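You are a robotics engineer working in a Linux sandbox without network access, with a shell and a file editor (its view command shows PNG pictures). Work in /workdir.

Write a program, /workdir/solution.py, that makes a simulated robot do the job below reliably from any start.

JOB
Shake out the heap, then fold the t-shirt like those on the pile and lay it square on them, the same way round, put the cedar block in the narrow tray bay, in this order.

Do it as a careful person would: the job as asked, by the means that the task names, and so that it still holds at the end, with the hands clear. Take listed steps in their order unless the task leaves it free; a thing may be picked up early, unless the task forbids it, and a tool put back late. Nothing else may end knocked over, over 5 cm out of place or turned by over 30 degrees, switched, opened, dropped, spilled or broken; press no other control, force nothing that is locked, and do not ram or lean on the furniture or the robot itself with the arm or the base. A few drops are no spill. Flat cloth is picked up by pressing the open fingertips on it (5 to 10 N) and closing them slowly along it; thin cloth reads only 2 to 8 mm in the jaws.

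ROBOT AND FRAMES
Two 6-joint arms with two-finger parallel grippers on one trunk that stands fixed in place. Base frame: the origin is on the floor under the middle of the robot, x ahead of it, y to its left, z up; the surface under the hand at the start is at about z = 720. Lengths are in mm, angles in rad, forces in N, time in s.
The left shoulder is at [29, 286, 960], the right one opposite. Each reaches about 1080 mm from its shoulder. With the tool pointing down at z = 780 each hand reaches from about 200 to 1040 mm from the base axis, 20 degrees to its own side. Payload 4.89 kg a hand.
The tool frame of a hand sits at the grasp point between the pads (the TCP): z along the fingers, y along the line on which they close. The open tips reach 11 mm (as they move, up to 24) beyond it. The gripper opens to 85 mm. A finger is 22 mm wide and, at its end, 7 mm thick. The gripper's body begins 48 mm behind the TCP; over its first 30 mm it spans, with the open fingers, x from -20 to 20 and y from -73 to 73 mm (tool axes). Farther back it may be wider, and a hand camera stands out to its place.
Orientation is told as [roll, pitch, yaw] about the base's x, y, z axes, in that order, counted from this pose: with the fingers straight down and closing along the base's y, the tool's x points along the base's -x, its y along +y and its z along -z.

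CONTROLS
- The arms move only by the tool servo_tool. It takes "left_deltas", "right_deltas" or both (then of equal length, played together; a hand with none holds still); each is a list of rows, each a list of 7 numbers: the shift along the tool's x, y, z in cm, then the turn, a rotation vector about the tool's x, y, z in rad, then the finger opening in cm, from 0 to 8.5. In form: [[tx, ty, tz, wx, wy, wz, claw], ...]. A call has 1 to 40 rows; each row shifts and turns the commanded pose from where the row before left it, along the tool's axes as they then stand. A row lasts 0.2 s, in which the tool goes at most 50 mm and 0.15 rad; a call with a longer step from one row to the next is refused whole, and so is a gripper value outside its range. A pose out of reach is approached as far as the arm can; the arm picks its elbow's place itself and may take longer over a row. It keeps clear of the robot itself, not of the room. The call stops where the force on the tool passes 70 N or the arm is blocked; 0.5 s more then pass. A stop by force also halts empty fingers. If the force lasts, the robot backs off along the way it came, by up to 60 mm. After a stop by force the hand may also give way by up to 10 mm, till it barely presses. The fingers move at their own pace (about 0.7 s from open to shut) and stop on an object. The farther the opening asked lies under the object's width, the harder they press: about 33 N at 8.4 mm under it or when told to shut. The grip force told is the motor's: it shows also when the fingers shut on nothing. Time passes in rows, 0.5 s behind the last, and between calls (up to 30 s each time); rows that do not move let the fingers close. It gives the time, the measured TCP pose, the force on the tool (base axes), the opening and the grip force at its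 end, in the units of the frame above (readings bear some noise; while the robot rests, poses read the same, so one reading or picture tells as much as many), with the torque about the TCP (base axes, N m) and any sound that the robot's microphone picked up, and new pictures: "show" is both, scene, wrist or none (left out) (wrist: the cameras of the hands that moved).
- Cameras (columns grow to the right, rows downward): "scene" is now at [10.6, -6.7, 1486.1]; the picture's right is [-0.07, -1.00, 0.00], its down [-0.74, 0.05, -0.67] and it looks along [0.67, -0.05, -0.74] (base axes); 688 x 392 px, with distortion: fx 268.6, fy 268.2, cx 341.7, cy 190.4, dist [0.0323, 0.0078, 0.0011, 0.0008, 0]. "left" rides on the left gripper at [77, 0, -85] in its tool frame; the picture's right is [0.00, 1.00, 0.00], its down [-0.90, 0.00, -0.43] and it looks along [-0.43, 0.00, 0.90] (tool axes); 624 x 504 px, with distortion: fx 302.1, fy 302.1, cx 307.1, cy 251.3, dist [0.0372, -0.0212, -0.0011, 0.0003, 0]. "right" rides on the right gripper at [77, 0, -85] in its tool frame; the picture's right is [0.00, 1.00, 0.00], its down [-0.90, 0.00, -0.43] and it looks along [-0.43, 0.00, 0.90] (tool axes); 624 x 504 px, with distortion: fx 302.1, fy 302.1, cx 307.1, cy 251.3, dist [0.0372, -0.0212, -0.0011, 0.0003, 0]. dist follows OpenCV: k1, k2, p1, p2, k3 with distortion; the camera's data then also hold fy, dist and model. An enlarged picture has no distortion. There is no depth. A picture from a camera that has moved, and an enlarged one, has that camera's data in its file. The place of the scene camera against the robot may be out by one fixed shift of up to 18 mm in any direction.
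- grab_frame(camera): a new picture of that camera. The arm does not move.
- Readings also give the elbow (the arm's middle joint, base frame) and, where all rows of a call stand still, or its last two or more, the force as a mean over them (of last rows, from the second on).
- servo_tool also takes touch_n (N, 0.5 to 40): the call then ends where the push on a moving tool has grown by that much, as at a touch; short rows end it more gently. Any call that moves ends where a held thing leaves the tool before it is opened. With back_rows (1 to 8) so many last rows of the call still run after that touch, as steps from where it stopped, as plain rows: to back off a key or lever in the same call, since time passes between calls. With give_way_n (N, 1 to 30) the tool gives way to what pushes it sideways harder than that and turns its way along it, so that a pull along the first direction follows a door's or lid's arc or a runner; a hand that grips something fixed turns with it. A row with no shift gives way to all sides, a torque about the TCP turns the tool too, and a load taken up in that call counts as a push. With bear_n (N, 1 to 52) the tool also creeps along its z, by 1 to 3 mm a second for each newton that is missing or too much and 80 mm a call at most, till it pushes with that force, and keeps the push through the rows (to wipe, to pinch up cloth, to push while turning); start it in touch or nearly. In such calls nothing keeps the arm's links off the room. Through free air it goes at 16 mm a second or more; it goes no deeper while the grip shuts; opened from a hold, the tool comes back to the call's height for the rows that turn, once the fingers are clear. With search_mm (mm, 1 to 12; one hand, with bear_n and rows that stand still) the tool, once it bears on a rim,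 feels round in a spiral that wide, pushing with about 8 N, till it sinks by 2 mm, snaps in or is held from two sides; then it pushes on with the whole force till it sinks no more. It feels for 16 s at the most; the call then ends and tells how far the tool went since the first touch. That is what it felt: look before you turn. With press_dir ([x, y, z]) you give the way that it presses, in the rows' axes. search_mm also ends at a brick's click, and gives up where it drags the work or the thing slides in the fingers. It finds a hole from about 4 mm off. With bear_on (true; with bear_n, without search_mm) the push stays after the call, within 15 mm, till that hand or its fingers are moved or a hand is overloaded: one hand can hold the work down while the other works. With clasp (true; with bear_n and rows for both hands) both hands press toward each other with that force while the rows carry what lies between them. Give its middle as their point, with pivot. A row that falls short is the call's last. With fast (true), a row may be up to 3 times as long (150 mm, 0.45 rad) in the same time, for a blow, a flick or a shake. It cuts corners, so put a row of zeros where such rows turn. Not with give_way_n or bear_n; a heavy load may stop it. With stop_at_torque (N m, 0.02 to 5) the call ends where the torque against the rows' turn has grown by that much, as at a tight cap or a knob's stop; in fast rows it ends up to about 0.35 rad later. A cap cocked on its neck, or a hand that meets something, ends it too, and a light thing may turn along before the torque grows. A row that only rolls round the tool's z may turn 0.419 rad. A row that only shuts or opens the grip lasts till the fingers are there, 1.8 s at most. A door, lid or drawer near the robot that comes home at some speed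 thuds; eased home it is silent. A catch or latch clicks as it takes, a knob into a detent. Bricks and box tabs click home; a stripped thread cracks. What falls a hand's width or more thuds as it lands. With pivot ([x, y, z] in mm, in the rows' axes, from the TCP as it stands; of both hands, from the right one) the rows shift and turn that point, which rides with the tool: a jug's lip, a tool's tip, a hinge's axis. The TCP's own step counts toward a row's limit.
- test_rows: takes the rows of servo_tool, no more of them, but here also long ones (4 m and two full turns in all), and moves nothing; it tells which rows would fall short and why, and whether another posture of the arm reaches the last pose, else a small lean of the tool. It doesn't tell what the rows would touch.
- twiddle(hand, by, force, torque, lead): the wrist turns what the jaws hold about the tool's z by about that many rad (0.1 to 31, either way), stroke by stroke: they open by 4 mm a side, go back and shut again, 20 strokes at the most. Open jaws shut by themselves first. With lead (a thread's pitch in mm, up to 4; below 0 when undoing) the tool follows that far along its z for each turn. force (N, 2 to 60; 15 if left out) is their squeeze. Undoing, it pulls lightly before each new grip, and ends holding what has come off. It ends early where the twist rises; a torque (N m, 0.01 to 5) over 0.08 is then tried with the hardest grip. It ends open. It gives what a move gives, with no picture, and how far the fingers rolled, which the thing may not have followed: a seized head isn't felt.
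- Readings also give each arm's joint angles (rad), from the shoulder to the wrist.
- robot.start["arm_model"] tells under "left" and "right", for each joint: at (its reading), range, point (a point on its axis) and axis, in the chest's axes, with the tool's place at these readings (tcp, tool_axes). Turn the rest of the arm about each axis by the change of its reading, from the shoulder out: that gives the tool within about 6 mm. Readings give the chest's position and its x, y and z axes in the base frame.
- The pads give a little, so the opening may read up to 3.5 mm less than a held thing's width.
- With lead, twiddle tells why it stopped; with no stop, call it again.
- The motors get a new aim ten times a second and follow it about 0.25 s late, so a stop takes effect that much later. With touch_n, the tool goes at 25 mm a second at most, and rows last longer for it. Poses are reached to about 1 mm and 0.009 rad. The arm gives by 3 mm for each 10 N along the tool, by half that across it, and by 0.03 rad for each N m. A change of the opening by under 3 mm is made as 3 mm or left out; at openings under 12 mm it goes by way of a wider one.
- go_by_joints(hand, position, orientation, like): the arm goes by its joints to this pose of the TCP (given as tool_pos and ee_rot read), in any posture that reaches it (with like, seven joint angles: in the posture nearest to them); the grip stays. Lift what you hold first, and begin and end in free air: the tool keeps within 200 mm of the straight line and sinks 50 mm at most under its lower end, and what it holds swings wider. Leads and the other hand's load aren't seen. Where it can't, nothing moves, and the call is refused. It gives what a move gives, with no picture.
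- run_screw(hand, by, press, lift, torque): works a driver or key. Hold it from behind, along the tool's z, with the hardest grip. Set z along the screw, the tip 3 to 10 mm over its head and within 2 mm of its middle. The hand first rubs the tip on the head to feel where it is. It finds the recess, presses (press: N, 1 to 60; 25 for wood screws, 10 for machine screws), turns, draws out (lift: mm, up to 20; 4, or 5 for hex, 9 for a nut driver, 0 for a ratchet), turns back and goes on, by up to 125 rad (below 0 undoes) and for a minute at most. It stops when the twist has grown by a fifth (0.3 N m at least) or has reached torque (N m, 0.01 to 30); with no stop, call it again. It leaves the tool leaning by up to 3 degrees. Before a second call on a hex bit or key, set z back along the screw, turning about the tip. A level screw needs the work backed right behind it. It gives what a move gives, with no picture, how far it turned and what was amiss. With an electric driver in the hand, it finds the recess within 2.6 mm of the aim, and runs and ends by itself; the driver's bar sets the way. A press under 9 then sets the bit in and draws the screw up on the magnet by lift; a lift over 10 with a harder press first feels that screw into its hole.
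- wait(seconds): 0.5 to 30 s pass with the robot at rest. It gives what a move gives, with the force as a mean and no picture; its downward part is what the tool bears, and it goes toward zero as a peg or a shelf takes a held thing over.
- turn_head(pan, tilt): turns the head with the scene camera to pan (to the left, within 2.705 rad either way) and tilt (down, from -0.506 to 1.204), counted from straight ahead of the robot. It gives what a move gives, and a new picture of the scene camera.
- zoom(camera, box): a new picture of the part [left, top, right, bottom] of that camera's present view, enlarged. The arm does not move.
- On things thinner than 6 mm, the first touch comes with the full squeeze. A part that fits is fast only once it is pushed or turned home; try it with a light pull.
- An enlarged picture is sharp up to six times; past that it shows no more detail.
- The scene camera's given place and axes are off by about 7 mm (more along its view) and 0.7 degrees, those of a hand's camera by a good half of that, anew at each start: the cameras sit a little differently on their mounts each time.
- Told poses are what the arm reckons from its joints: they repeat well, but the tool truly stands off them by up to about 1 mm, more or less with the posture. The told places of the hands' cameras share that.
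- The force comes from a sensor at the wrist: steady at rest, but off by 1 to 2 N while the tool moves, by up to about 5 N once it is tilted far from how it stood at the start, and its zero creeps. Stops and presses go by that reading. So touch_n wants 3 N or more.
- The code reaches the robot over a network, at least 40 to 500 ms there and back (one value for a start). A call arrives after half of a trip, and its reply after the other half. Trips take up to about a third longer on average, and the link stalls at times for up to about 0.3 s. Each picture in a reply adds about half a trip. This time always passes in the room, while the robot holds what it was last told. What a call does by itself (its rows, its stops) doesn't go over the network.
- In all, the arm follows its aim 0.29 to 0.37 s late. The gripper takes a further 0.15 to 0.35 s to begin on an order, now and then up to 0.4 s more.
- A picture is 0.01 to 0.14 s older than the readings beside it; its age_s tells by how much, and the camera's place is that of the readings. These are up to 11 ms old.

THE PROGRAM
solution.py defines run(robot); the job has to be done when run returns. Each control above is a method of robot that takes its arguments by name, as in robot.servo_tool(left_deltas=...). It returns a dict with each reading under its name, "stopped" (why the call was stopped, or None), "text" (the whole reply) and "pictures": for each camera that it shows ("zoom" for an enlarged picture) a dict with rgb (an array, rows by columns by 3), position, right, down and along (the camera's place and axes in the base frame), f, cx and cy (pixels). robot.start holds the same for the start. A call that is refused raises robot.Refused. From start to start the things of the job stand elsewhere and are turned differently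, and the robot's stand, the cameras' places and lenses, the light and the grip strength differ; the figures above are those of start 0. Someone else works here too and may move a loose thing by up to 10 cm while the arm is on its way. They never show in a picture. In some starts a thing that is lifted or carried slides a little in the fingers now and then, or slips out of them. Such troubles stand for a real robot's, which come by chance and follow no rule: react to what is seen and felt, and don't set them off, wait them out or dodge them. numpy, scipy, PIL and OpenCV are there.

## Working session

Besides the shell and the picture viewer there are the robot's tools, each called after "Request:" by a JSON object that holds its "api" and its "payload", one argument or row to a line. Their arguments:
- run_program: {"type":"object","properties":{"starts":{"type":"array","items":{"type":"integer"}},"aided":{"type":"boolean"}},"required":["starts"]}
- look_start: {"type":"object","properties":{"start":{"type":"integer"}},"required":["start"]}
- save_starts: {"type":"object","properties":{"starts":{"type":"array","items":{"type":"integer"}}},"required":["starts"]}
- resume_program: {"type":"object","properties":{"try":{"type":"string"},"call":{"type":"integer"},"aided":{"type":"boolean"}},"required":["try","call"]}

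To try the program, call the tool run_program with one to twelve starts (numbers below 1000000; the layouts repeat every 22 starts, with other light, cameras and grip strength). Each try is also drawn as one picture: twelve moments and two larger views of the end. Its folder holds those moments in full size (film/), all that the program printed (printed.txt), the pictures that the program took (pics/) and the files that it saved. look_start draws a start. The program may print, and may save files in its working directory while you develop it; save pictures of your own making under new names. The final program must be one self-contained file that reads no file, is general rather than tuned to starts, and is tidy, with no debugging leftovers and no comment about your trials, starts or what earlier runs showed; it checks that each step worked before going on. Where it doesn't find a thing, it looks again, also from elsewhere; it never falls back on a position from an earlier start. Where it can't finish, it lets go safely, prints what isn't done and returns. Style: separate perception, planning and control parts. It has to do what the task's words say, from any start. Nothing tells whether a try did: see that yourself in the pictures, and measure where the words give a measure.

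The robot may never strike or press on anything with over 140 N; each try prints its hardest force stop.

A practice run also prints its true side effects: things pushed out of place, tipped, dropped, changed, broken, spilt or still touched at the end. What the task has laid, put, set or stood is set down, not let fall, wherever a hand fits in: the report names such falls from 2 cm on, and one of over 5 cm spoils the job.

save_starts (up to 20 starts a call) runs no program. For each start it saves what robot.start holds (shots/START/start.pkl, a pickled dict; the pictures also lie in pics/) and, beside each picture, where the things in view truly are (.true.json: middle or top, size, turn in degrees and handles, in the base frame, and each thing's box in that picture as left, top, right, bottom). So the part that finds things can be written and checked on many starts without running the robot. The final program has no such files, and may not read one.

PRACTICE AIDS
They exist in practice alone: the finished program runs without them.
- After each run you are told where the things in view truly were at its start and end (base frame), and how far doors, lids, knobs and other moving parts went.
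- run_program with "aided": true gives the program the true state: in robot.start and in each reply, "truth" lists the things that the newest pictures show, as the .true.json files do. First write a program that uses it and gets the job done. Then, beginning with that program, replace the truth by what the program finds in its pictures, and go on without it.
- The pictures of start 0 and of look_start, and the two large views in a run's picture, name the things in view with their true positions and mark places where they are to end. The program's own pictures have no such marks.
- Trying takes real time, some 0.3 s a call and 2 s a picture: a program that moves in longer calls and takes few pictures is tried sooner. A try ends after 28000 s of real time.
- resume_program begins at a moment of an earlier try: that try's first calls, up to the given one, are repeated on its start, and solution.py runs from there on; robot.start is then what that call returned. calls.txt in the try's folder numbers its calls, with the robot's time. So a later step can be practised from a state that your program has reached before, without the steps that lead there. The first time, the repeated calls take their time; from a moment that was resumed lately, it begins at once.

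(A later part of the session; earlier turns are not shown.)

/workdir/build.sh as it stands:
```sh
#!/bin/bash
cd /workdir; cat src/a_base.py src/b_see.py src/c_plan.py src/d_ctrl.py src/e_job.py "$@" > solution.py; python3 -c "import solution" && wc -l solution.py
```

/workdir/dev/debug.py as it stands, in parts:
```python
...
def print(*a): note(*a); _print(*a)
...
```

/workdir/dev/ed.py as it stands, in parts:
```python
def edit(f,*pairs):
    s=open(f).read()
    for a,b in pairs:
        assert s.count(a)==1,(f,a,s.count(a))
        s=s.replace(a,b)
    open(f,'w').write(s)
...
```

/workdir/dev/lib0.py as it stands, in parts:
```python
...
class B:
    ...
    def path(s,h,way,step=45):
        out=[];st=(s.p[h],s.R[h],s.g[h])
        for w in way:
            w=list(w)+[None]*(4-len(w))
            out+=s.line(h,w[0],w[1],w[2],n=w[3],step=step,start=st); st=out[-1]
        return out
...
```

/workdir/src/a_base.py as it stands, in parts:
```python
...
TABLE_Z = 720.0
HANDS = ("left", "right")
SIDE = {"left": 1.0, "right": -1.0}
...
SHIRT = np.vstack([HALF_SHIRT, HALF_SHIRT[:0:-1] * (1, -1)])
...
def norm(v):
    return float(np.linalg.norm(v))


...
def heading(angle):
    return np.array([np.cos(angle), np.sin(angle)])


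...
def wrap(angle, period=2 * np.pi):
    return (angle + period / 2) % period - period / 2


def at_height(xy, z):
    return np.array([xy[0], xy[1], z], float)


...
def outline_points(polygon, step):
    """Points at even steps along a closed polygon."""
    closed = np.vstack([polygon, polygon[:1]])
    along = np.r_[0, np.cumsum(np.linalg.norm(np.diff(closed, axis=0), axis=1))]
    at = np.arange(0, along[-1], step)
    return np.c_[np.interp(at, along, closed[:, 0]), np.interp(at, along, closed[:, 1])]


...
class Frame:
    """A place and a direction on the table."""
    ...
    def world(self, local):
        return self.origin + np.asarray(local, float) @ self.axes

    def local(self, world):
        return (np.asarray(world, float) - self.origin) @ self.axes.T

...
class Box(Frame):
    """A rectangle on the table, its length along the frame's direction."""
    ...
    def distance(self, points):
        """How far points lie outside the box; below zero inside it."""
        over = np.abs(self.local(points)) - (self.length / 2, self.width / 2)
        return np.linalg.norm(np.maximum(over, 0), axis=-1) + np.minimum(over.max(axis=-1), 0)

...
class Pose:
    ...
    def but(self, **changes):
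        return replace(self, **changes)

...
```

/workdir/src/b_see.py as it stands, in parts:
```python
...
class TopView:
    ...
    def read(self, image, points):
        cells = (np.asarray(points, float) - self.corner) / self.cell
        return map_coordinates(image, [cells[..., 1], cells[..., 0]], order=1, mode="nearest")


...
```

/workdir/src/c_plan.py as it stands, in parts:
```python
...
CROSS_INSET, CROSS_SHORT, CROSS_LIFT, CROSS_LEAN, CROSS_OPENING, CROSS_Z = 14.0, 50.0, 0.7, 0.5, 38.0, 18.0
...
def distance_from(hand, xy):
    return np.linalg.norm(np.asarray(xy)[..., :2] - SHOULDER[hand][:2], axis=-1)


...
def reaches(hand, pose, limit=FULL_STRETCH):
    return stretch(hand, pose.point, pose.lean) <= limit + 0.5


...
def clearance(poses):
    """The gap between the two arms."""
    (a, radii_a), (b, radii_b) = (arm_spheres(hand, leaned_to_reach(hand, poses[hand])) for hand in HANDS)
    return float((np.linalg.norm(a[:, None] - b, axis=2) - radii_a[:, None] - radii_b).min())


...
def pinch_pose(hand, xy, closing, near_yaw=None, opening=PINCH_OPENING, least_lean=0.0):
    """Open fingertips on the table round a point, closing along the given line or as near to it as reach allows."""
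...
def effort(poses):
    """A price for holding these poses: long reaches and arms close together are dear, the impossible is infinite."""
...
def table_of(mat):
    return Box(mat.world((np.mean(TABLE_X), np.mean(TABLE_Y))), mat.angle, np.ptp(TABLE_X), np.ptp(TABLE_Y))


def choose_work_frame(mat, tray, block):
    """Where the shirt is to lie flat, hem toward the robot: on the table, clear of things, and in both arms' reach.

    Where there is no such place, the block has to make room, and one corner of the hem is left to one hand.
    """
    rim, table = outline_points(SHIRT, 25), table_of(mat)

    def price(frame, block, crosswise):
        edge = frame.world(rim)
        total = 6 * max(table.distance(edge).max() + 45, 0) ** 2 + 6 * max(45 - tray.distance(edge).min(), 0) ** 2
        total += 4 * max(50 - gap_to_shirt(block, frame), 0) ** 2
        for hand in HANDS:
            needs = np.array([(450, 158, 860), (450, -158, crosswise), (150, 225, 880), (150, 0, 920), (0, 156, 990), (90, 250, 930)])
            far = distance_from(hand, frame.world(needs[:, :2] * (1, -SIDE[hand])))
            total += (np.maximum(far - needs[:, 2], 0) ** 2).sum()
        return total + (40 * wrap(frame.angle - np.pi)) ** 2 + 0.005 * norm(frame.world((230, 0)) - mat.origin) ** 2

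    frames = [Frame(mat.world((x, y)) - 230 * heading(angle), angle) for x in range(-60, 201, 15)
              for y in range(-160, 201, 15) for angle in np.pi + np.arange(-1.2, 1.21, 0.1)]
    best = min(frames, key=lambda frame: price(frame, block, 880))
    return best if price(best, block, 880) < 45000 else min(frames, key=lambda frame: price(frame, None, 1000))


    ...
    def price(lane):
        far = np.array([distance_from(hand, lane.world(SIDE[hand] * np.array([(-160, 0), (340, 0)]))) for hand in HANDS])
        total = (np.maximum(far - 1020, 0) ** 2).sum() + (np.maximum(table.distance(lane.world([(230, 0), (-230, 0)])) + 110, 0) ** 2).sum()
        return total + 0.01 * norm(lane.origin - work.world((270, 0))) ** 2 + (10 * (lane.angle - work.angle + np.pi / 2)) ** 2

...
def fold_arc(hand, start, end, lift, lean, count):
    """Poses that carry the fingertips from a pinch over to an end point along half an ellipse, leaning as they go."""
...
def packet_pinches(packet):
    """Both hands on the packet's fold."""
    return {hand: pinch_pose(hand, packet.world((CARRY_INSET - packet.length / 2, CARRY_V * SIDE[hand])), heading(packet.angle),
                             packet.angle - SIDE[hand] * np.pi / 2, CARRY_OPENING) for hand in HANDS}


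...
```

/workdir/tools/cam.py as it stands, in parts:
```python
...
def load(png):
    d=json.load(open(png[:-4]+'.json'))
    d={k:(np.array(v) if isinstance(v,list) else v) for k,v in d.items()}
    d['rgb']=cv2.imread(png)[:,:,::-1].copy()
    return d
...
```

```bash
cd /workdir; cat dev/mock.py dev/mockall.sh dev/mockhooks.py dev/debug.py dev/ed.py; cat /tmp/w4.py /tmp/w5.py
```

```text
import sys,pickle,json,time,traceback
exec(''.join(open(f'src/{n}.py').read() for n in('a_base','b_see','c_plan','d_ctrl','e_job')))
class Mock:
    class Refused(Exception): pass
    def __init__(s,n):
        st=pickle.load(open(f'shots/{n}/start.pkl','rb')); T={t['name']:t for c in('scene','left','right') for t in json.load(open(f'shots/{n}/pics/000_{c}.true.json'))['things']}
        s.start=st; v=TopView([st['pictures']['scene']],(600,0),1000,4.0)
        mat=find_mat(v); hp=find_heap_and_pile(v,mat); m=mat.facing(angle_of(hp[1]-mat.origin)+np.pi/2); s.mat=Box(m.origin,m.angle,390,360)
        bay=T['narrow tray bay']; a=np.radians(bay['yaw']+90); s.tray=Box(np.array(bay['top'][:2])+143*heading(a),a,*TRAY_SIZE)
        b=T['cedar block']; s.blk=Box(np.array(b['centre'][:2]),np.radians(b['yaw']),70,30); s.blkz=720
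        s.pile=Box(s.tray.world((25,0)),a,244,215); s.cloth=[Box(np.array(T['pink t-shirt']['centre'][:2]),0.3,190,180).corners()]
        s.p={h:np.array(st[h+'_tool_pos'],float) for h in HANDS}; s.R={h:Rotation.from_euler('xyz',st[h+'_ee_rot']).as_matrix()@FINGERS_DOWN for h in HANDS}
        s.g={h:85. for h in HANDS}; s.t=0; s.taut=490; s.scene=dict(st['pictures']['scene']); s.warn={}; s.tag=''; s.carry=None; s.drag=None; s.tray0=s.tray
        rng=np.random.default_rng(n); s.err={h:rng.normal(0,1,6)*[3,3,3,.006,.006,.006] for h in HANDS}
    def reading(s,stopped=None,pics=None):
        r=dict(time=s.t,stopped=stopped,text='',pictures=pics or {})
        for h in HANDS:
            low=s.p[h][2]+22.5*s.R[h][2,2]-11*abs(s.R[h][2,0])
            r.update({h+'_tool_pos':s.p[h].tolist(),h+'_ee_rot':Rotation.from_matrix(s.R[h]@FINGERS_DOWN).as_euler('xyz').tolist(),h+'_opening':max(s.g[h],4.) if not(s.carry and s.carry[0]==h) else 68.,h+'_finger_force':20,h+'_ft_force':[0,0,max(0,(721.5-low)*3.3)]})
        return r
    def flag(s,k,v): k=s.tag+':'+k; s.warn[k]=max(s.warn.get(k,-1e9),round(float(v),2))
    def servo_tool(s,left_deltas=None,right_deltas=None,fast=False,touch_n=None,**kw):
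        D={h:d for h,d in(('left',left_deltas),('right',right_deltas)) if d}; n=len(next(iter(D.values()))); assert 1<=n<=40 and all(len(d)==n for d in D.values())
        for k in range(n):
            for h,d in D.items():
                r=np.array(d[k]); assert norm(r[:3])<=(15 if fast else 5) and norm(r[3:6])<=(.45 if fast else .15) and 0<=r[6]<=8.5,(s.tag,r)
                s.p[h]=s.p[h]+s.R[h]@r[:3]*10; s.R[h]=s.R[h]@Rotation.from_rotvec(r[3:6]).as_matrix(); s.g[h]=r[6]*10
                if h in GRAB and s.g[h]<66 and norm(s.p[h][:2]-s.blk.origin)<25 and s.p[h][2]<750 and not s.carry: s.carry=(h,s.R[h].T@(at_height(s.blk.origin,s.blkz)-s.p[h]),s.R[h].T@at_height(heading(s.blk.angle),0))
                if h=='right':
                    me=Frame(s.p[h][:2].copy(),angle_of(s.R[h][:2,1]))
                    if s.g[h]<3 and s.p[h][2]<755 and norm(me.origin-s.tray.world(TRAY_HOLD))<12 and not s.drag: s.drag=me
                    if s.drag and s.g[h]>5: s.drag=None
                    if s.drag:
                        s.tray=s.tray.carried(s.drag,me); s.pile=s.pile.carried(s.drag,me); s.drag=me
                        if (v:=table_of(s.mat).distance(s.tray.corners()).max())>40: s.flag('overhang',v)
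                        for q in s.cloth+[s.blk.corners()]:
                            if (v:=8-s.tray.distance(outline_points(q,10)).min())>0: s.flag('trayhit',v)
                if s.carry and s.carry[0]==h:
                    if s.g[h]>71: s.carry=None
                    else: q=s.p[h]+s.R[h]@s.carry[1]; s.blk=Box(q[:2],angle_of(s.R[h]@s.carry[2]),70,30); s.blkz=q[2]
            P={h:Pose.from_axes(s.p[h],s.R[h],s.g[h],bearing(h,s.p[h])) for h in HANDS}; s.t+=.2
            for h in D:
                if (v:=stretch(h,P[h].point,P[h].lean))>813: s.flag(h[0]+' reach',v)
                nrm=wrist_points(h,P[h].point,P[h].lean)[3]
                roll=np.arctan2(-(s.R[h][:,0]@nrm),s.R[h][:,1]@nrm)
                if abs(roll)>2.95: s.flag(h[0]+' roll',abs(roll))
                if (v:=abs(s.R[h][:,2]@nrm))>.93: s.flag(h[0]+' singular',v)
                c,rad=arm_spheres(h,P[h]); L=s.mat.local(c[:,:2])
                if (v:=(720-c[:,2]+rad)[table_of(s.mat).distance(c[:,:2])<20].max(initial=-99))>0: s.flag(h[0]+' table',v)
                if (v:=(TABLE_Y[0]-L[:,1]+rad).max())>-5: s.flag(h[0]+' wall',v)
                if (v:=(L[:,0]+rad-TABLE_X[1]).max())>-15: s.flag(h[0]+' backwall',v)
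                if (v:=np.minimum(L[:,0]+rad-215,c[:,2]+rad-1478).max())>-3 and (v:=5-shelf_gap(h,P[h].point,P[h].lean,s.mat))>0: s.flag(h[0]+' shelf',v)
                tip=s.p[h]+22*s.R[h][:,2]
                if tip[2]<745 and s.blk.distance(tip[:2])<22 and h not in GRAB: s.flag(h[0]+' block',22-s.blk.distance(tip[:2]))
                if tip[2]<740 and s.tray.distance(tip[:2])<22 and h not in GRAB and s.tag!='slide_tray': s.flag(h[0]+' tray',22-s.tray.distance(tip[:2]))
            if (v:=clearance(P))<0: s.flag('arms',-v)
            if touch_n and len(D)==2 and norm(s.p['left']-s.p['right'])>s.taut: return s.reading('touch')
            if touch_n and s.carry and s.blkz<(724.5 if s.tray.distance(s.blk.origin)<0 else 720.5): return s.reading('touch')
        s.t+=.8; return s.reading()
    def render(s,c,true):
        im=np.full(c['rgb'].shape,150,np.uint8)
        def poly(xy,z,col,t=0):
            q=outline_points(np.asarray(xy),10); q=np.c_[q,np.full(len(q),z)]; q=q[(q-true['position'])@true['along']>30]
            if len(q)<3: return
            u=(np.clip(project(true,q),-3000,3000)*16).astype(np.int32)
            cv2.polylines(im,[u],True,col,t,cv2.LINE_AA,4) if t else cv2.fillPoly(im,[u],col,cv2.LINE_AA,4)
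        poly(s.mat.corners(),720,(85,120,100)); poly(s.tray.corners(-2),736,(230,230,230),2); poly(s.tray.world(rectangle((-173,-114),(-120,120))),736,(230,230,230),2)
        poly(s.pile.corners(),757,(200,120,140)); poly(s.pile.world(rectangle((-100,-60),(-35,35))),757,(60,60,60))
        for z in np.arange(0,23,2): poly(s.blk.corners(),s.blkz+z,(150,90,60))
        for p in s.cloth: poly(p,723,(200,120,140))
        return dict(c,rgb=im)
    def grab_frame(s,camera):
        if camera=='scene': return s.reading(pics={'scene':s.render(s.scene,s.scene)})
        R=s.R[camera]; c=dict(s.start['pictures'][camera],position=s.p[camera]+R@[77,0,-85],right=R@[0,1,0],down=R@unit([-.9,0,-.43]),along=R@unit([-.43,0,.9]))
        return s.reading(pics={camera:s.render(c,remounted(c,s.err[camera]))})
    def turn_head(s,pan,tilt): return s.grab_frame('scene')
    def zoom(s,camera,box): return s.reading(pics={'zoom':s.scene})
    def wait(s,seconds): s.t+=seconds; return s.reading()
GRAB=set()
def hook(cls,name,before=None,after=None):
    if not hasattr(cls,name): return
    f=getattr(cls,name)
    def g(self,*a,**k):
        old=M.tag; M.tag=name; SEQ.append(name[:9]); before and before(self,*a,**k); r=f(self,*a,**k); after and after(self,*a,**k); M.tag=old; return r
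    setattr(cls,name,g)
def setc(*p): M.cloth=[x for x in p if x is not None]
exec(open('dev/mockhooks.py').read())
HP=hangs_print_toward
for n in map(int,sys.argv[1:]):
    hangs_print_toward=HP
    M=Mock(n); SEQ=[]; GRAB.clear(); t0=time.time()
    try: run(M)
    except Exception: print(traceback.format_exc()[-250:])
    print(n,'t=%.0f cpu=%.0f'%(M.t,time.time()-t0),'last',SEQ[-1:],len(SEQ),M.warn,'blk',M.tray.local(M.blk.origin).round(),'tray',(M.tray.origin-M.tray0.origin).round(),flush=True)
#!/bin/bash
cd /workdir
(timeout 560 python3 dev/mock.py 0 1 2 3 4 5 6 7 8 9 10 > /tmp/m1.txt 2>&1 &  timeout 560 python3 dev/mock.py 11 12 13 14 15 16 17 18 19 20 21 > /tmp/m2.txt 2>&1; wait); cat /tmp/m1.txt /tmp/m2.txt | cut -c1-300 | uniq | tail -80
def after_trail(s,hand,aside,z):
    w=SIDE[hand]*heading(s.place.lane.angle); f=Frame(s.place.lane.origin,angle_of(w))
    setc(f.world([(-150,40),(-100,90),(100,80),(250,0),(100,-80),(-120,-70),(-90,0)]))
def after_pair(s):
    L=Lie(Frame(s.place.work.world((-45,0)),s.place.work.angle),Frame(np.array([125.,0]),np.pi)); setc(*L.layers())
def after_toward(s,span):
    m=np.mean(s.released,axis=0); M.frame=Frame(m+455*s.place.ahead,s.place.work.angle); setc(M.frame.world(SHIRT)); M.sides=[]
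def before_change(s,span):
    if choose_changing_place(s.place.work,s.place.table,s.place.tray,span) is None: globals()['hangs_print_toward']=lambda *a:True; return setc(Box(s.place.lane.origin,0.3,190,180).corners())
    f=Frame(choose_changing_place(s.place.work,s.place.table,s.place.tray,span)-15*s.place.across,angle_of(s.place.across)); setc(f.world(rectangle((0,260),(-168,168))))
def after_slide(s,frame,spots,shift): M.frame=Frame(M.frame.origin+shift,M.frame.angle); setc(M.frame.world(SHIRT))
def after_side(s,cloth,frame,side):
    M.sides.append(side)
    setc(*Lie(M.frame,Frame(np.array([230.,side*108]),side*np.pi/2)).layers()) if len(M.sides)%2 else setc(M.frame.world(rectangle((-10,462),(-108,108))))
def after_across(s,cloth,strip):
    top=np.mean([s.arms.pose[h].xy for h in HANDS],axis=0); setc(Frame(top,strip.angle).world(rectangle((-220,22),(-108,108))))
hook(Workplace,'calibrate',after=lambda s:print('   cal',[np.abs((s.eyes.errors[h]-M.err[h])*[1,1,1,500,500,500]).max().round(1) for h in HANDS],(s.mat.origin-M.mat.origin).round(1)) if len(sys.argv)<5 else 0)
for n in('look_at_pile','look_at_cloth'): hook(Workplace,n)
for n in('take_heap','take_tip','take_tail','take_pair','put_down'): hook(Spreader,n)
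hook(Spreader,'trail',after=after_trail); hook(Spreader,'lay_away',lambda s:setattr(M,'taut',490),after_pair); hook(Spreader,'lay_by_hem',lambda s:setattr(M,'taut',312))
hook(Spreader,'lay_toward_robot',after=after_toward); hook(Spreader,'change_hands',before_change)
hook(Folder,'slide',after=after_slide); hook(Folder,'fold_side',after=after_side); hook(Folder,'fold_across',after=after_across)

hook(Stacker,'slide_tray'); hook(Stacker,'return_tray')
def before_lay(s,packet):
    pr,legs=plan_lay(packet_pinches(packet),s.place.pile,packet.length)
    print('   packet',packet.origin.round(),round(np.degrees(packet.angle)),'pile',s.place.pile.origin.round(),round(np.degrees(wrap(s.place.pile.angle-np.pi))),'price',round(pr) if legs else pr,legs and [(round(float(distance_from(h,legs[-1][h].xy))),round(float(-leaned_to_reach(h,legs[-1][h]).lean@-heading(s.place.pile.angle)),2)) for h in HANDS])
hook(Stacker,'lay',before_lay,lambda s,*a:setc())
hook(TrayTrip,'plan')
for n in('find','carry_to_bay','pass_on'): hook(BlockMover,n)
hook(BlockMover,'take',lambda s,h,b:GRAB.add(h))

# ======== debug layer (not part of the final program)
import pickle as _pk, time as _tm, traceback as _tb
_S={'n':0,'t0':_tm.time(),'truth':None}
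def note(*a):
    with open('log.txt','a') as f: f.write(' '.join(str(x) for x in a)+'\n')
_print=print
def print(*a): note(*a); _print(*a)
class _Spy:
    def __init__(s,r): s._r=r; s.start=r.start; s.Refused=r.Refused; _S['calls']=0; _S['time']=r.start['time']; s.keep(r.start)
    def keep(s,o):
        for t in o.get('truth') or []: _S.setdefault('T',{})[t['name']]=t
    def __getattr__(s,k):
        f=getattr(s._r,k)
        def g(**kw):
            o=f(**kw); _S['calls']+=1; _S['time']=o.get('time',_S['time']); s.keep(o)
            if k=='servo_tool':
                with open('moves.txt','a') as m: m.write('%d t%.1f n%d %s %s\n'%(_S['calls'],o['time'],len(kw.get('left_deltas') or kw.get('right_deltas')),' '.join('%s%s F%s o%.1f g%.0f'%(h[0].upper(),np.round(o[h+'_tool_pos']).astype(int).tolist(),o[h+'_ft_force'],o[h+'_opening'],o[h+'_finger_force']) for h in HANDS if h+'_deltas' in kw),(o['stopped'] or '')[:90]+' '.join(l for l in o['text'].split('\n') if 'reach' in l or 'short' in l or 'sound' in l or 'heard' in l)[:200]))
            return o
        return g
def _wrap(cls,name,after=None,quiet=False):
    if not hasattr(cls,name): return
    f=getattr(cls,name)
    def g(self,*a,**k):
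        if not quiet: note('> %s c%d t%.0f r%.0f'%(name,_S['calls'],_S['time'],_tm.time()-_S['t0']))
        r=f(self,*a,**k)
        if after: after(self,r,*a,**k)
        return r
    setattr(cls,name,g)
_fc=find_cloth
def find_cloth(view,table,tray,*a,**k):
    c=_fc(view,table,tray,*a,**k); _S['n']+=1
    t=_S.get('T',{}).get('pink t-shirt')
    rec=dict(pics=[{k:(v if k!='rgb' else cv2.imencode('.jpg',v[:,:,::-1],[1,97])[1]) for k,v in p.items()} for p in view.pictures],centre=view.corner+len(view.grid)*view.cell/2,reach=len(view.grid)*view.cell/2,table=table.__dict__,tray=tray.__dict__,truth=t,call=_S['calls'],released=_S.get('rel'))
    _pk.dump(rec,open('look%02d.pkl'%_S['n'],'wb'))
    note('  look%d c%d area %s'%(_S['n'],_S['calls'],c and round(c.area/1000)),'cut' if c and c.cut_off else '',t and 'open %.2f top %.0f'%(t['lies_open'],t['top_z']-720))
    return c
def _place(s,r,*a):
    T=_S.get('T',{})
    note('  cal',{h:(e*[1,1,1,500,500,500]).round(1).tolist() for h,e in s.eyes.errors.items()},'mat',s.mat.origin.round(),round(s.mat.length),round(s.mat.width),'work',s.work.origin.round(),round(s.work.angle,2))
    note('  pile',s.pile.origin.round(),round(np.degrees(s.pile.angle)),round(s.pile.length),round(s.pile.width),'bay',s.tray.world((-143,0)).round(),T.get('narrow tray bay',{}).get('top'),T.get('folded pink t-shirt',{}).get('centre'),'block',s.block and s.block.origin.round(),T.get('cedar block',{}).get('centre'))
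    _pk.dump(dict(err=s.eyes.errors,**{k:(v.__dict__ if isinstance(v,Frame) else v) for k,v in s.__dict__.items() if k not in('arms','eyes')}),open('place.pkl','wb'))
_wrap(Workplace,'__init__',_place)
for _n in('take_heap','take_tip','take_tail','take_pair','put_down','trail','lay_away','lay_by_hem','lay_toward_robot','change_hands'): _wrap(Spreader,_n)
_wrap(Spreader,'hang',lambda s,r,*a,**k:note('  span',round(r)),True)
_wrap(Spreader,'release',lambda s,r:_S.update(rel=s.released),True)
_wrap(ShirtFit,'flat',lambda s,r:note('  flat %.3f'%r.misfit,r.frame.origin.round(),round(np.degrees(r.frame.angle)),'print',s.cloth.shows_print()),True)
_wrap(ShirtFit,'creased',lambda s,r,h:r and note('  creased %.3f'%r.misfit,r.crease.origin.round(),round(np.degrees(r.crease.angle))),True)
_wrap(Arms,'pinch',lambda s,r,p,*a,**k:note('  pinch',{h[0]:(s.gap(h),p[h].xy.round().tolist(),round(norm(p[h].lean),2)) for h in p}),True)
for _n in('slide','fold_side','fold_across','tuck_in'): _wrap(Folder,_n)
for _n in('stack','take_off','lay','slide_tray','return_tray'): _wrap(Stacker,_n)
for _n in('take','pass_on','carry_to_bay','set_down'): _wrap(BlockMover,_n)
def _bx(b): return b and '%s a%.0f %.0fx%.0f'%(b.origin.round(),np.degrees(b.angle),b.length,b.width)
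def _tr(name):
    t=_S.get('T',{}).get(name); return t and {k:v for k,v in t.items() if k not in('name','box')}
_wrap(BlockMover,'find',lambda s,r:note('  block',_bx(r),_tr('cedar block')),True)
_wrap(TrayTrip,'plan',lambda s,r:note('  trip',[_bx(b) for b in r[0]],round(r[1],2)),True)
_ck=Folder.checked
def _checked(cloth,angle,length,name):
    b=measure_folded(cloth,angle); note('  ',name,_bx(b),'fill%.2f'%(cloth.area/b.length/b.width),'out%.0f'%b.distance(cloth.outline).max()); return _ck(cloth,angle,length,name)
Folder.checked=staticmethod(_checked)
_ms=measure_stack
def measure_stack(*a):
    _S['m']=_S.get('m',0)+1; _keep(a[0],'stack%02d.pkl'%_S['m'],pile=a[1].__dict__,tray=a[1].__dict__,table=a[1].__dict__)
    r=_ms(*a); note('STACK',' '.join('%s %.2f'%(k[:5],v) for k,v in r.items())); return r
_mf=measure_flat
def measure_flat(*a):
    r=_mf(*a); note('  flaw %.0f'%r[1]); return r
def _keep(view,name,**k):
    _pk.dump(dict(pics=[{k:(v if k!='rgb' else cv2.imencode('.jpg',v[:,:,::-1],[1,97])[1]) for k,v in p.items()} for p in view.pictures],centre=view.corner+len(view.grid)*view.cell/2,reach=len(view.grid)*view.cell/2,truth=dict(_S.get('T',{})),call=_S['calls'],**k),open(name,'wb'))
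def _trayseen(s,r):
    _S['k']=_S.get('k',0)+1; _keep(r,'top%02d.pkl'%_S['k'],pile=s.pile.__dict__,tray=s.tray.__dict__,table=s.table.__dict__)
    note('  top%d tray'%_S['k'],_bx(s.tray),'pile',_bx(s.pile),'shirt',_tr('pink t-shirt'))
_wrap(Workplace,'look_at_tray',_trayseen,True)
_wrap(Workplace,'look_at_pile',lambda s,r:note('  tray',_bx(s.tray),'pile',_bx(s.pile),(_tr('folded pink t-shirt') or {}).get('centre')),True)
_hp=hangs_print_toward
def hangs_print_toward(*a):
    r=_hp(*a); note('  print toward',r); return r
_run=run
def run(robot):
    try:
        if '_variant' in globals(): _variant(robot)
        globals().get('_experiment',_run)(_Spy(robot))
    except Exception: note(_tb.format_exc())
    note('end c%d t%.0f r%.0f'%(_S['calls'],_S['time'],_tm.time()-_S['t0']))
def edit(f,*pairs):
    s=open(f).read()
    for a,b in pairs:
        assert s.count(a)==1,(f,a,s.count(a))
        s=s.replace(a,b)
    open(f,'w').write(s)
def swap(f,start,end,new):
    s=open(f).read(); assert s.count(start)==1,(start,s.count(start)); i=s.index(start); j=s.index(end,i+1) if end else len(s)
    open(f,'w').write(s[:i]+new+s[j:])
exec(open('dev/ld.py').read())
L=pickle.load(open('dev/layouts.pkl','rb')); mat,tray,blk=(Box(**d) for d in L[21][:3]); T=table_of(mat)
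blk=Box(mat.world((465,-348)),0,70,30); pile=Box(tray.world((25,0)),tray.angle,244,215)
for th in (45,52,58,65,72):
  for hy in (-60,-120,-180):
    t=np.radians(th); H=mat.world((-195+173*np.sin(t),hy)); a=mat.angle+t; A=heading(a); Lf=left_of(A); f=Frame(H+462*A,a+np.pi)
    out=['th%d hy%d'%(th,hy),'tab%d'%T.distance(f.world(SHIRT)).max(),'start%d'%distance_from('left',f.world((0,-160)))]
    now={h:Pose(at_height(f.world((450,-156*SIDE[h])),740),a) for h in HANDS}
    g=[]
    for k in np.linspace(0,1,6):
        g.append(clearance(chord_poses(now,f.world((462*k,0)),1197-445*k,Lf,320,0.8*A)))
    out.append('lay%d'%min(g))
    for side in (-1,1):
        try:
            pl=plan_side_fold(f,side,f.world((135,side*243)),f.world((440,side*161))); out.append('side%d:%s'%(side,[(round(min(map(clearance,l))) if len(p)==2 else '1h',[round(norm(q.lean),1) for q in p.values()]) for p,l in pl]))
        except Trouble: out.append('noside')
    strip=Box(f.world((228,0)),a,470,205); up=A
    poses={h:pinch_pose(h,strip.world((-235+CROSS_INSET,78*SIDE[h])),up,a-SIDE[h]*np.pi/2,CROSS_OPENING) for h in HANDS}
    drawn,ends=plan_cross_ends(strip); st={h:p.but(point=p.point+at_height(-drawn*up,20)) for h,p in poses.items()}
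    arcs={h:fold_arc(h,st[h],ends[h],CROSS_LIFT*235,-CROSS_LEAN*up,18) for h in HANDS}
    out.append('cross pinch%d drawn%d end%d gap%s'%(clearance(poses),drawn,distance_from('left',ends['left']),[round(clearance({h:arcs[h][k] for h in HANDS})) for k in (0,5,11,17)]))
    packet=Box(strip.world((117-drawn,0)),a,238,205); pp=packet_pinches(packet)
    out.append('packet %s lean%.2f'%(round(clearance(pp)),norm(pp['left'].lean)) if all(pp.values()) else 'nopacket')
    try: stn,tw=TrayTrip(mat,tray,pile,packet,blk).plan(); out.append('tray %s %d'%(mat.local(stn[-1].origin).round(),np.degrees(wrap(stn[-1].angle+np.pi-mat.angle))))
    except Trouble as e: out.append(str(e)[:14])
    print(*out)
exec(open('dev/ld.py').read())
L=pickle.load(open('dev/layouts.pkl','rb')); mat,tray,blk=(Box(**d) for d in L[21][:3]); T=table_of(mat)
blk=Box(mat.world((465,-348)),0,70,30); pile=Box(tray.world((25,0)),tray.angle,244,215)
for th,hy,drawn in ((58,-70,60),(58,-70,130),(58,-70,200)):
    t=np.radians(th); H=mat.world((-200+173*np.sin(t),hy)); a=mat.angle+t; A=heading(a); f=Frame(H+462*A,a+np.pi)
    strip=Box(f.world((228,0)),a,470,205); packet=Box(strip.world((117-drawn,0)),a,238,205); held=packet_pinches(packet)
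    trip=TrayTrip(mat,tray,pile,packet,blk); prices=np.array([trip.prices(x) for x in trip.angles])
    print('drawn',drawn,'end',distance_from('left',strip.world((185-drawn,78))).round(),'packet',mat.local(packet.origin).round())
    middle=np.pi/2+np.pi*np.round((bearing('right',tray.origin)-tray.angle-np.pi/2)/np.pi)
    reach=np.zeros(prices.shape,bool)
    for tw in middle+np.array([-np.pi,0,np.pi]):
        st=trip.steps_from_start(tw); print('  twist',round(tw,2),np.isfinite(st).sum(),np.isfinite(st+prices).sum()); reach|=np.isfinite(st)
    tot=np.where(reach,prices,np.inf)
    for ai in range(61):
        if np.isfinite(tot[ai]).any():
          for rank in (0,10,30):
            k=np.unravel_index(np.argsort(tot[ai],axis=None)[rank],tot[ai].shape); cell=(ai,*k)
            if not np.isfinite(tot[cell]): continue
            p=pile.carried(tray,trip.station(cell))
            way=-heading(p.angle); o=lambda al,z,ap=0:chord_poses(held,p.origin+al*way,z,left_of(way),159,apart=ap)
            P=lambda ap:[o(-154,1043,ap),o(-125,1003,ap),o(-15,900,ap),o(92,799,ap)]
            print('   th',round(np.degrees(wrap(p.angle+np.pi-mat.angle))),'at',mat.local(p.origin).round(),'price',round(tot[cell]),'lay',plan_lay(held,p,238)[0],'gaps',[round(clearance(q)) for q in P(0)],[round(clearance(q)) for q in P(.3)],'L',[round(distance_from('left',q['left'].xy)) for q in P(0)[::3]],'R',[round(distance_from('right',q['right'].xy)) for q in P(0)[::3]])
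```

```bash
cd /workdir; cat dev/ld.py; cat /tmp/w3.py; python3 - <<'E'
import sys; sys.path.insert(0,'dev')
from ed import *
edit('src/c_plan.py',
("    def price(frame, block, crosswise):","    def price(frame, block, crosswise, askew):"),
("(40 * wrap(frame.angle - np.pi)) ** 2","(askew * wrap(frame.angle - np.pi)) ** 2"),
("""    best = min(frames, key=lambda frame: price(frame, block, 880))
    return best if price(best, block, 880) < 45000 else min(frames, key=lambda frame: price(frame, None, 1000))""",
"""    best = min(frames, key=lambda frame: price(frame, block, 880, 40))
    return best if price(best, block, 880, 40) < 45000 else min(frames, key=lambda frame: price(frame, None, 1000, 400))"""))
E
cat > /tmp/w6.py <<'E'
exec(open('dev/ld.py').read())
L=pickle.load(open('dev/layouts.pkl','rb')); mat,tray,blk=(Box(**d) for d in L[21][:3]); T=table_of(mat)
src=open('src/c_plan.py').read()
for k in (200,300,400,500,700):
    exec(src.replace('1000, 400)','1000, %d)'%k))
    f=choose_work_frame(mat,tray,blk); print(k,round(np.degrees(wrap(f.angle+np.pi-mat.angle))),mat.local(f.world((462,0))).round(),T.distance(f.world(SHIRT)).max().round(),np.degrees(mat.angle).round())
E
python3 /tmp/w6.py
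```

```text
import sys,pickle,json,time,glob,os
exec(''.join(open(f'/workdir/src/{n}.py').read() for n in('a_base','b_see','c_plan','d_ctrl','e_job')))
sys.path.insert(0,'/workdir/tools'); from mont import mont
def pic(f,hand=None):
    d=json.load(open(f[:-4]+'.json')); d['rgb']=cv2.imread(f)[:,:,::-1].copy()
    for h in HANDS:
        if h in os.path.basename(f): d['hand']=h
    for k in('position','right','down','along'): d[k]=np.array(d[k],float)
    return d
def truth(s):
    return {t['name']:t for c in('scene','left','right') for t in json.load(open(f'/workdir/shots/{s%22}/pics/000_{c}.true.json'))['things']}
def look(f):
    r=pickle.load(open(f,'rb'))
    for p in r['pics']: p['rgb']=cv2.imdecode(p['rgb'],1)[:,:,::-1].copy()
    r['table']=Box(**r['table']); r['tray']=Box(**r['tray'])
    r['view']=TopView(r['pics'],r['centre'],r['reach'])
    return r
def ortho(view,z=TABLE_Z+3,k=None):
    acc=np.zeros(view.grid.shape[:2]+(3,));n=np.zeros(view.grid.shape[:2])
    for i,p in enumerate(view.pictures):
        if k is not None and i!=k: continue
        c,f=view.layer(p,z); acc+=c*f[...,None]; n+=f
    return (acc/np.maximum(n,1)[...,None]).astype(np.uint8)[:,:,::-1].copy()
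def poly(im,view,pts,col,closed=True):
    cv2.polylines(im,[np.round((np.asarray(pts)-view.corner)/view.cell*16).astype(np.int32)],closed,col,1,cv2.LINE_AA,4)
def upright(im): return np.ascontiguousarray(im.transpose(1,0,2)[::-1,::-1])
exec(open('dev/ld.py').read())
L=pickle.load(open('dev/layouts.pkl','rb'))
for n in map(int,sys.argv[1:]):
    mat,tray,blk=(Box(**d) for d in L[n][:3]); f=choose_work_frame(mat,tray,blk); T=table_of(mat); lane=choose_lane(f,T)
    print(n,'H',mat.local(f.world((462,0))).round(),'th',round(np.degrees(wrap(f.angle+np.pi-mat.angle))),'tab',T.distance(f.world(SHIRT)).max().round(),'gap',round(gap_to_shirt(blk,f)),'lane',mat.local(lane.origin).round(),f.local(lane.origin).round(),round(np.degrees(wrap(lane.angle-f.angle+np.pi/2))),'park',mat.local(choose_parking(blk,f,T,tray,np.array(L[n][3][:2]))).round(),[p.point[1].round() for p in rests_beside(lane.origin).values()])
200 67 [-74. -59.] 4.0 -44.0
300 62 [-80. -64.] 2.0 -44.0
400 56 [-100.  -82.] 13.0 -44.0
500 56 [-100.  -82.] 13.0 -44.0
700 50 [-119.  -98.] 21.0 -44.0
```

```bash
cd /workdir; cat > /tmp/w6.py <<'E'
exec(open('dev/ld.py').read())
L=pickle.load(open('dev/layouts.pkl','rb')); mat,tray,blk=(Box(**d) for d in L[21][:3]); T=table_of(mat)
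rim=outline_points(SHIRT,25)
def price(frame,slack,askew):
    edge = frame.world(rim)
    total = 6 * max(T.distance(edge).max() + 45, 0) ** 2 + 6 * max(45 - tray.distance(edge).min(), 0) ** 2
    for hand in HANDS:
        needs = np.array([(450, 158, 860), (450, -158, 880), (150, 225, 880), (150, 0, 920), (0, 156, 990), (90, 250, 930)])
        far = distance_from(hand, frame.world(needs[:, :2] * (1, -SIDE[hand])))
        total += (np.maximum(far - needs[:, 2]-slack, 0) ** 2).sum()
    return total + (askew * wrap(frame.angle - np.pi)) ** 2 + 0.005 * norm(frame.world((230, 0)) - mat.origin) ** 2
frames = [Frame(mat.world((x, y)) - 230 * heading(angle), angle) for x in range(-60, 201, 15) for y in range(-160, 201, 15) for angle in np.pi + np.arange(-1.2, 1.21, 0.1)]
for slack in (60,120,180,240):
  for k in (40,150,300):
    f=min(frames,key=lambda f:price(f,slack,k)); needs = np.array([(450, 158), (450, -158), (150, 225), (150, 0), (0, 156), (90, 250)])
    print(slack,k,round(np.degrees(wrap(f.angle+np.pi-mat.angle))),mat.local(f.world((462,0))).round(),T.distance(f.world(SHIRT)).max().round(),[distance_from(h,f.world(needs*(1,-SIDE[h]))).round().tolist() for h in HANDS])
E
python3 /tmp/w6.py
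```

```text
60 40 56 [-85. -52.] -2.0 [[784.0, 1076.0, 908.0, 1077.0, 1065.0, 935.0], [551.0, 530.0, 857.0, 817.0, 985.0, 922.0]]
60 150 50 [-104.  -38.] 6.0 [[773.0, 1050.0, 930.0, 1084.0, 1091.0, 964.0], [530.0, 552.0, 837.0, 817.0, 973.0, 901.0]]
60 300 50 [-104.  -38.] 6.0 [[773.0, 1050.0, 930.0, 1084.0, 1091.0, 964.0], [530.0, 552.0, 837.0, 817.0, 973.0, 901.0]]
120 40 44 [-91. -52.] -18.0 [[798.0, 1060.0, 977.0, 1118.0, 1140.0, 1014.0], [517.0, 557.0, 824.0, 812.0, 963.0, 888.0]]
120 150 44 [-91. -52.] -18.0 [[798.0, 1060.0, 977.0, 1118.0, 1140.0, 1014.0], [517.0, 557.0, 824.0, 812.0, 963.0, 888.0]]
120 300 44 [-91. -52.] -18.0 [[798.0, 1060.0, 977.0, 1118.0, 1140.0, 1014.0], [517.0, 557.0, 824.0, 812.0, 963.0, 888.0]]
180 40 44 [-76. -67.] -33.0 [[814.0, 1079.0, 989.0, 1133.0, 1152.0, 1025.0], [521.0, 549.0, 829.0, 811.0, 965.0, 893.0]]
180 150 44 [-76. -67.] -33.0 [[814.0, 1079.0, 989.0, 1133.0, 1152.0, 1025.0], [521.0, 549.0, 829.0, 811.0, 965.0, 893.0]]
180 300 44 [-76. -67.] -33.0 [[814.0, 1079.0, 989.0, 1133.0, 1152.0, 1025.0], [521.0, 549.0, 829.0, 811.0, 965.0, 893.0]]
240 40 44 [ -61. -142.] -48.0 [[841.0, 1118.0, 994.0, 1151.0, 1155.0, 1026.0], [499.0, 488.0, 805.0, 768.0, 934.0, 870.0]]
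240 150 44 [ -61. -142.] -48.0 [[841.0, 1118.0, 994.0, 1151.0, 1155.0, 1026.0], [499.0, 488.0, 805.0, 768.0, 934.0, 870.0]]
240 300 44 [ -61. -142.] -48.0 [[841.0, 1118.0, 994.0, 1151.0, 1155.0, 1026.0], [499.0, 488.0, 805.0, 768.0, 934.0, 870.0]]
```

```bash
cd /workdir; cat > /tmp/w6.py <<'E'
exec(open('dev/ld.py').read())
L=pickle.load(open('dev/layouts.pkl','rb')); mat,tray,blk=(Box(**d) for d in L[21][:3]); T=table_of(mat)
rim=outline_points(SHIRT,25)
def price(frame,cw,tw):
    edge = frame.world(rim)
    total = tw * max(T.distance(edge).max() + 45, 0) ** 2 + 6 * max(45 - tray.distance(edge).min(), 0) ** 2
    for hand in HANDS:
        needs = np.array([(450, 158, 860), (450, -158, cw), (150, 225, 880), (150, 0, 920), (0, 156, 990), (90, 250, 930)])
        far = distance_from(hand, frame.world(needs[:, :2] * (1, -SIDE[hand])))
        total += (np.maximum(far - needs[:, 2], 0) ** 2).sum()
    return total + (40 * wrap(frame.angle - np.pi)) ** 2 + 0.005 * norm(frame.world((230, 0)) - mat.origin) ** 2
frames = [Frame(mat.world((x, y)) - 230 * heading(angle), angle) for x in range(-60, 201, 15) for y in range(-160, 201, 15) for angle in np.pi + np.arange(-1.2, 1.21, 0.1)]
for cw in (880,1000,1100,1200):
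  for k in (6,20,60):
    f=min(frames,key=lambda f:price(f,cw,k)); needs = np.array([(450, 158), (450, -158), (150, 225), (150, 0), (0, 156), (90, 250)])
    print(cw,k,round(np.degrees(wrap(f.angle+np.pi-mat.angle))),mat.local(f.world((462,0))).round(),T.distance(f.world(SHIRT)).max().round(),[distance_from(h,f.world(needs*(1,-SIDE[h]))).round().tolist() for h in HANDS])
E
python3 /tmp/w6.py
```

```text
880 6 73 [-83. -67.] 18.0 [[773.0, 1088.0, 793.0, 998.0, 929.0, 801.0], [585.0, 470.0, 874.0, 792.0, 982.0, 939.0]]
880 20 73 [-53. -97.] -12.0 [[809.0, 1124.0, 817.0, 1026.0, 949.0, 823.0], [592.0, 455.0, 876.0, 783.0, 978.0, 940.0]]
880 60 73 [ -38. -112.] -27.0 [[827.0, 1143.0, 830.0, 1040.0, 960.0, 834.0], [597.0, 448.0, 877.0, 779.0, 976.0, 941.0]]
1000 6 73 [-68. -82.] 3.0 [[791.0, 1106.0, 805.0, 1012.0, 939.0, 812.0], [588.0, 462.0, 875.0, 788.0, 980.0, 939.0]]
1000 20 73 [ -38. -112.] -27.0 [[827.0, 1143.0, 830.0, 1040.0, 960.0, 834.0], [597.0, 448.0, 877.0, 779.0, 976.0, 941.0]]
1000 60 73 [ -23. -112.] -41.0 [[841.0, 1157.0, 845.0, 1055.0, 975.0, 849.0], [610.0, 455.0, 888.0, 788.0, 986.0, 952.0]]
1100 6 73 [ -53. -112.] -12.0 [[812.0, 1128.0, 815.0, 1025.0, 946.0, 820.0], [584.0, 441.0, 866.0, 771.0, 966.0, 930.0]]
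1100 20 73 [ -38. -112.] -27.0 [[827.0, 1143.0, 830.0, 1040.0, 960.0, 834.0], [597.0, 448.0, 877.0, 779.0, 976.0, 941.0]]
1100 60 73 [ -23. -127.] -42.0 [[845.0, 1161.0, 844.0, 1055.0, 972.0, 846.0], [603.0, 442.0, 879.0, 776.0, 975.0, 943.0]]
1200 6 73 [ -38. -157.] -27.0 [[839.0, 1155.0, 826.0, 1039.0, 951.0, 827.0], [576.0, 409.0, 848.0, 743.0, 943.0, 912.0]]
1200 20 73 [ -38. -157.] -27.0 [[839.0, 1155.0, 826.0, 1039.0, 951.0, 827.0], [576.0, 409.0, 848.0, 743.0, 943.0, 912.0]]
1200 60 73 [ -23. -157.] -42.0 [[854.0, 1170.0, 841.0, 1054.0, 966.0, 841.0], [589.0, 417.0, 860.0, 752.0, 953.0, 924.0]]
```

```bash
cd /workdir; python3 - <<'E'
import sys; sys.path.insert(0,'dev')
from ed import *
edit('src/c_plan.py',
("    def price(frame, block, crosswise, askew):","    def price(frame, block):"),
("(askew * wrap(frame.angle - np.pi)) ** 2","(40 * wrap(frame.angle - np.pi)) ** 2"),
("(450, -158, crosswise)","(450, -158, 880)"),
("""    best = min(frames, key=lambda frame: price(frame, block, 880, 40))
    return best if price(best, block, 880, 40) < 45000 else min(frames, key=lambda frame: price(frame, None, 1000, 400))""",
"""    best = min(frames, key=lambda frame: price(frame, block))
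    if price(best, block) < 45000:
        return best
    straight = [frame for frame in frames if abs(frame.angle - np.pi) < 0.35 and table.distance(frame.world(SHIRT)).max() < -20]
    return min(straight, key=lambda frame: price(frame, None), default=best)"""),
("Where there is no such place, the block has to make room, and one corner of the hem is left to one hand.",
 "Where there is no such place, it lies about straight, the block makes room, and a corner of the hem is left to one hand."),
)
E
python3 /tmp/w3.py 21 0 1 2 12; python3 - <<'E'
exec(open('/workdir/dev/ld.py').read())
L=pickle.load(open('/workdir/dev/layouts.pkl','rb')); mat,tray,blk=(Box(**d) for d in L[21][:3])
f=choose_work_frame(mat,tray,blk); a=f.angle-np.pi; up=heading(a)
strip=Box(f.world((228,0)),a,470,205)
poses={h:pinch_pose(h,strip.world((-235+CROSS_INSET,78*SIDE[h])),up,a-SIDE[h]*np.pi/2,CROSS_OPENING) for h in HANDS}
print(clearance(poses))
for drawn in range(0,211,30):
    ends={hand: at_height(strip.world((strip.length / 2 - CROSS_SHORT - drawn, 78 * SIDE[hand])), TABLE_Z + CROSS_Z) for hand in HANDS}
    st={h:p.but(point=p.point+at_height(-drawn*up,20)) for h,p in poses.items()}
    arcs={h:fold_arc(h,st[h],ends[h],CROSS_LIFT*235,-CROSS_LEAN*up,18) for h in HANDS}
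    packet=Box(strip.world((117-drawn,0)),a,238,205); pp=packet_pinches(packet)
    print(drawn,distance_from('left',ends['left']).round(),round(clearance(st)),[round(clearance({h:arcs[h][k] for h in HANDS})) for k in (0,2,5,8,11,14,17)],[round(norm(arcs[h][-1].lean),2) for h in HANDS],[reaches(h,arcs[h][-1]) for h in HANDS], mat.local(packet.origin).round(), effort(pp))
E
```

```text
21 H [-50. -79.] th 62 tab -28.0 gap 20 lane [-23.  56.] [330. -40.] -52 park [ 465. -348.] [np.float64(310.0), np.float64(-612.0)]
0 H [-142.  -25.] th 0 tab -88.0 gap 48 lane [ 50. -25.] [270.  -0.] 0 park [-135.  252.] [np.float64(310.0), np.float64(-310.0)]
1 H [-57. 185.] th -51 tab -39.0 gap 54 lane [65. 36.] [270.   0.] 0 park [-135.  292.] [np.float64(310.0), np.float64(-310.0)]
2 H [-202. -115.] th 0 tab -28.0 gap 169 lane [ -10. -115.] [270.  -0.] 0 park [-135. -668.] [np.float64(310.0), np.float64(-310.0)]
12 H [-172.    5.] th 0 tab -58.0 gap 52 lane [20.  5.] [270.  -0.] 0 park [-135. -268.] [np.float64(310.0), np.float64(-310.0)]
23.243760954792336
0 1081.0 23 [24, 35, 73, 108, 124, 139, 133] [1.03, 0.16] [np.False_, np.True_] [117. 230.] 868.0141734285157
30 1063.0 20 [21, 26, 64, 102, 122, 132, 137] [1.03, 0.12] [np.True_, np.True_] [102. 203.] 761.1805813556118
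60 1045.0 16 [17, 22, 54, 96, 119, 126, 139] [1.03, 0.17] [np.True_, np.True_] [ 88. 177.] 679.3082976312937
90 1028.0 11 [13, 18, 45, 90, 112, 123, 130] [0.81, 0.26] [np.True_, np.True_] [ 74. 151.] 617.8667156070172
120 1012.0 6 [8, 14, 36, 80, 107, 121, 125] [0.7, 0.37] [np.True_, np.True_] [ 60. 124.] 561.3824570416801
150 996.0 1 [3, 10, 27, 69, 100, 117, 122] [0.62, 0.48] [np.True_, np.True_] [45. 98.] 627.3968784409473
180 981.0 -6 [-4, 5, 20, 60, 95, 110, 119] [0.57, 0.5] [np.True_, np.True_] [31. 71.] 680.2771403425177
210 967.0 -15 [-12, -1, 16, 50, 89, 103, 112] [0.53, 0.5] [np.True_, np.True_] [17. 45.] 739.6317596902634
```

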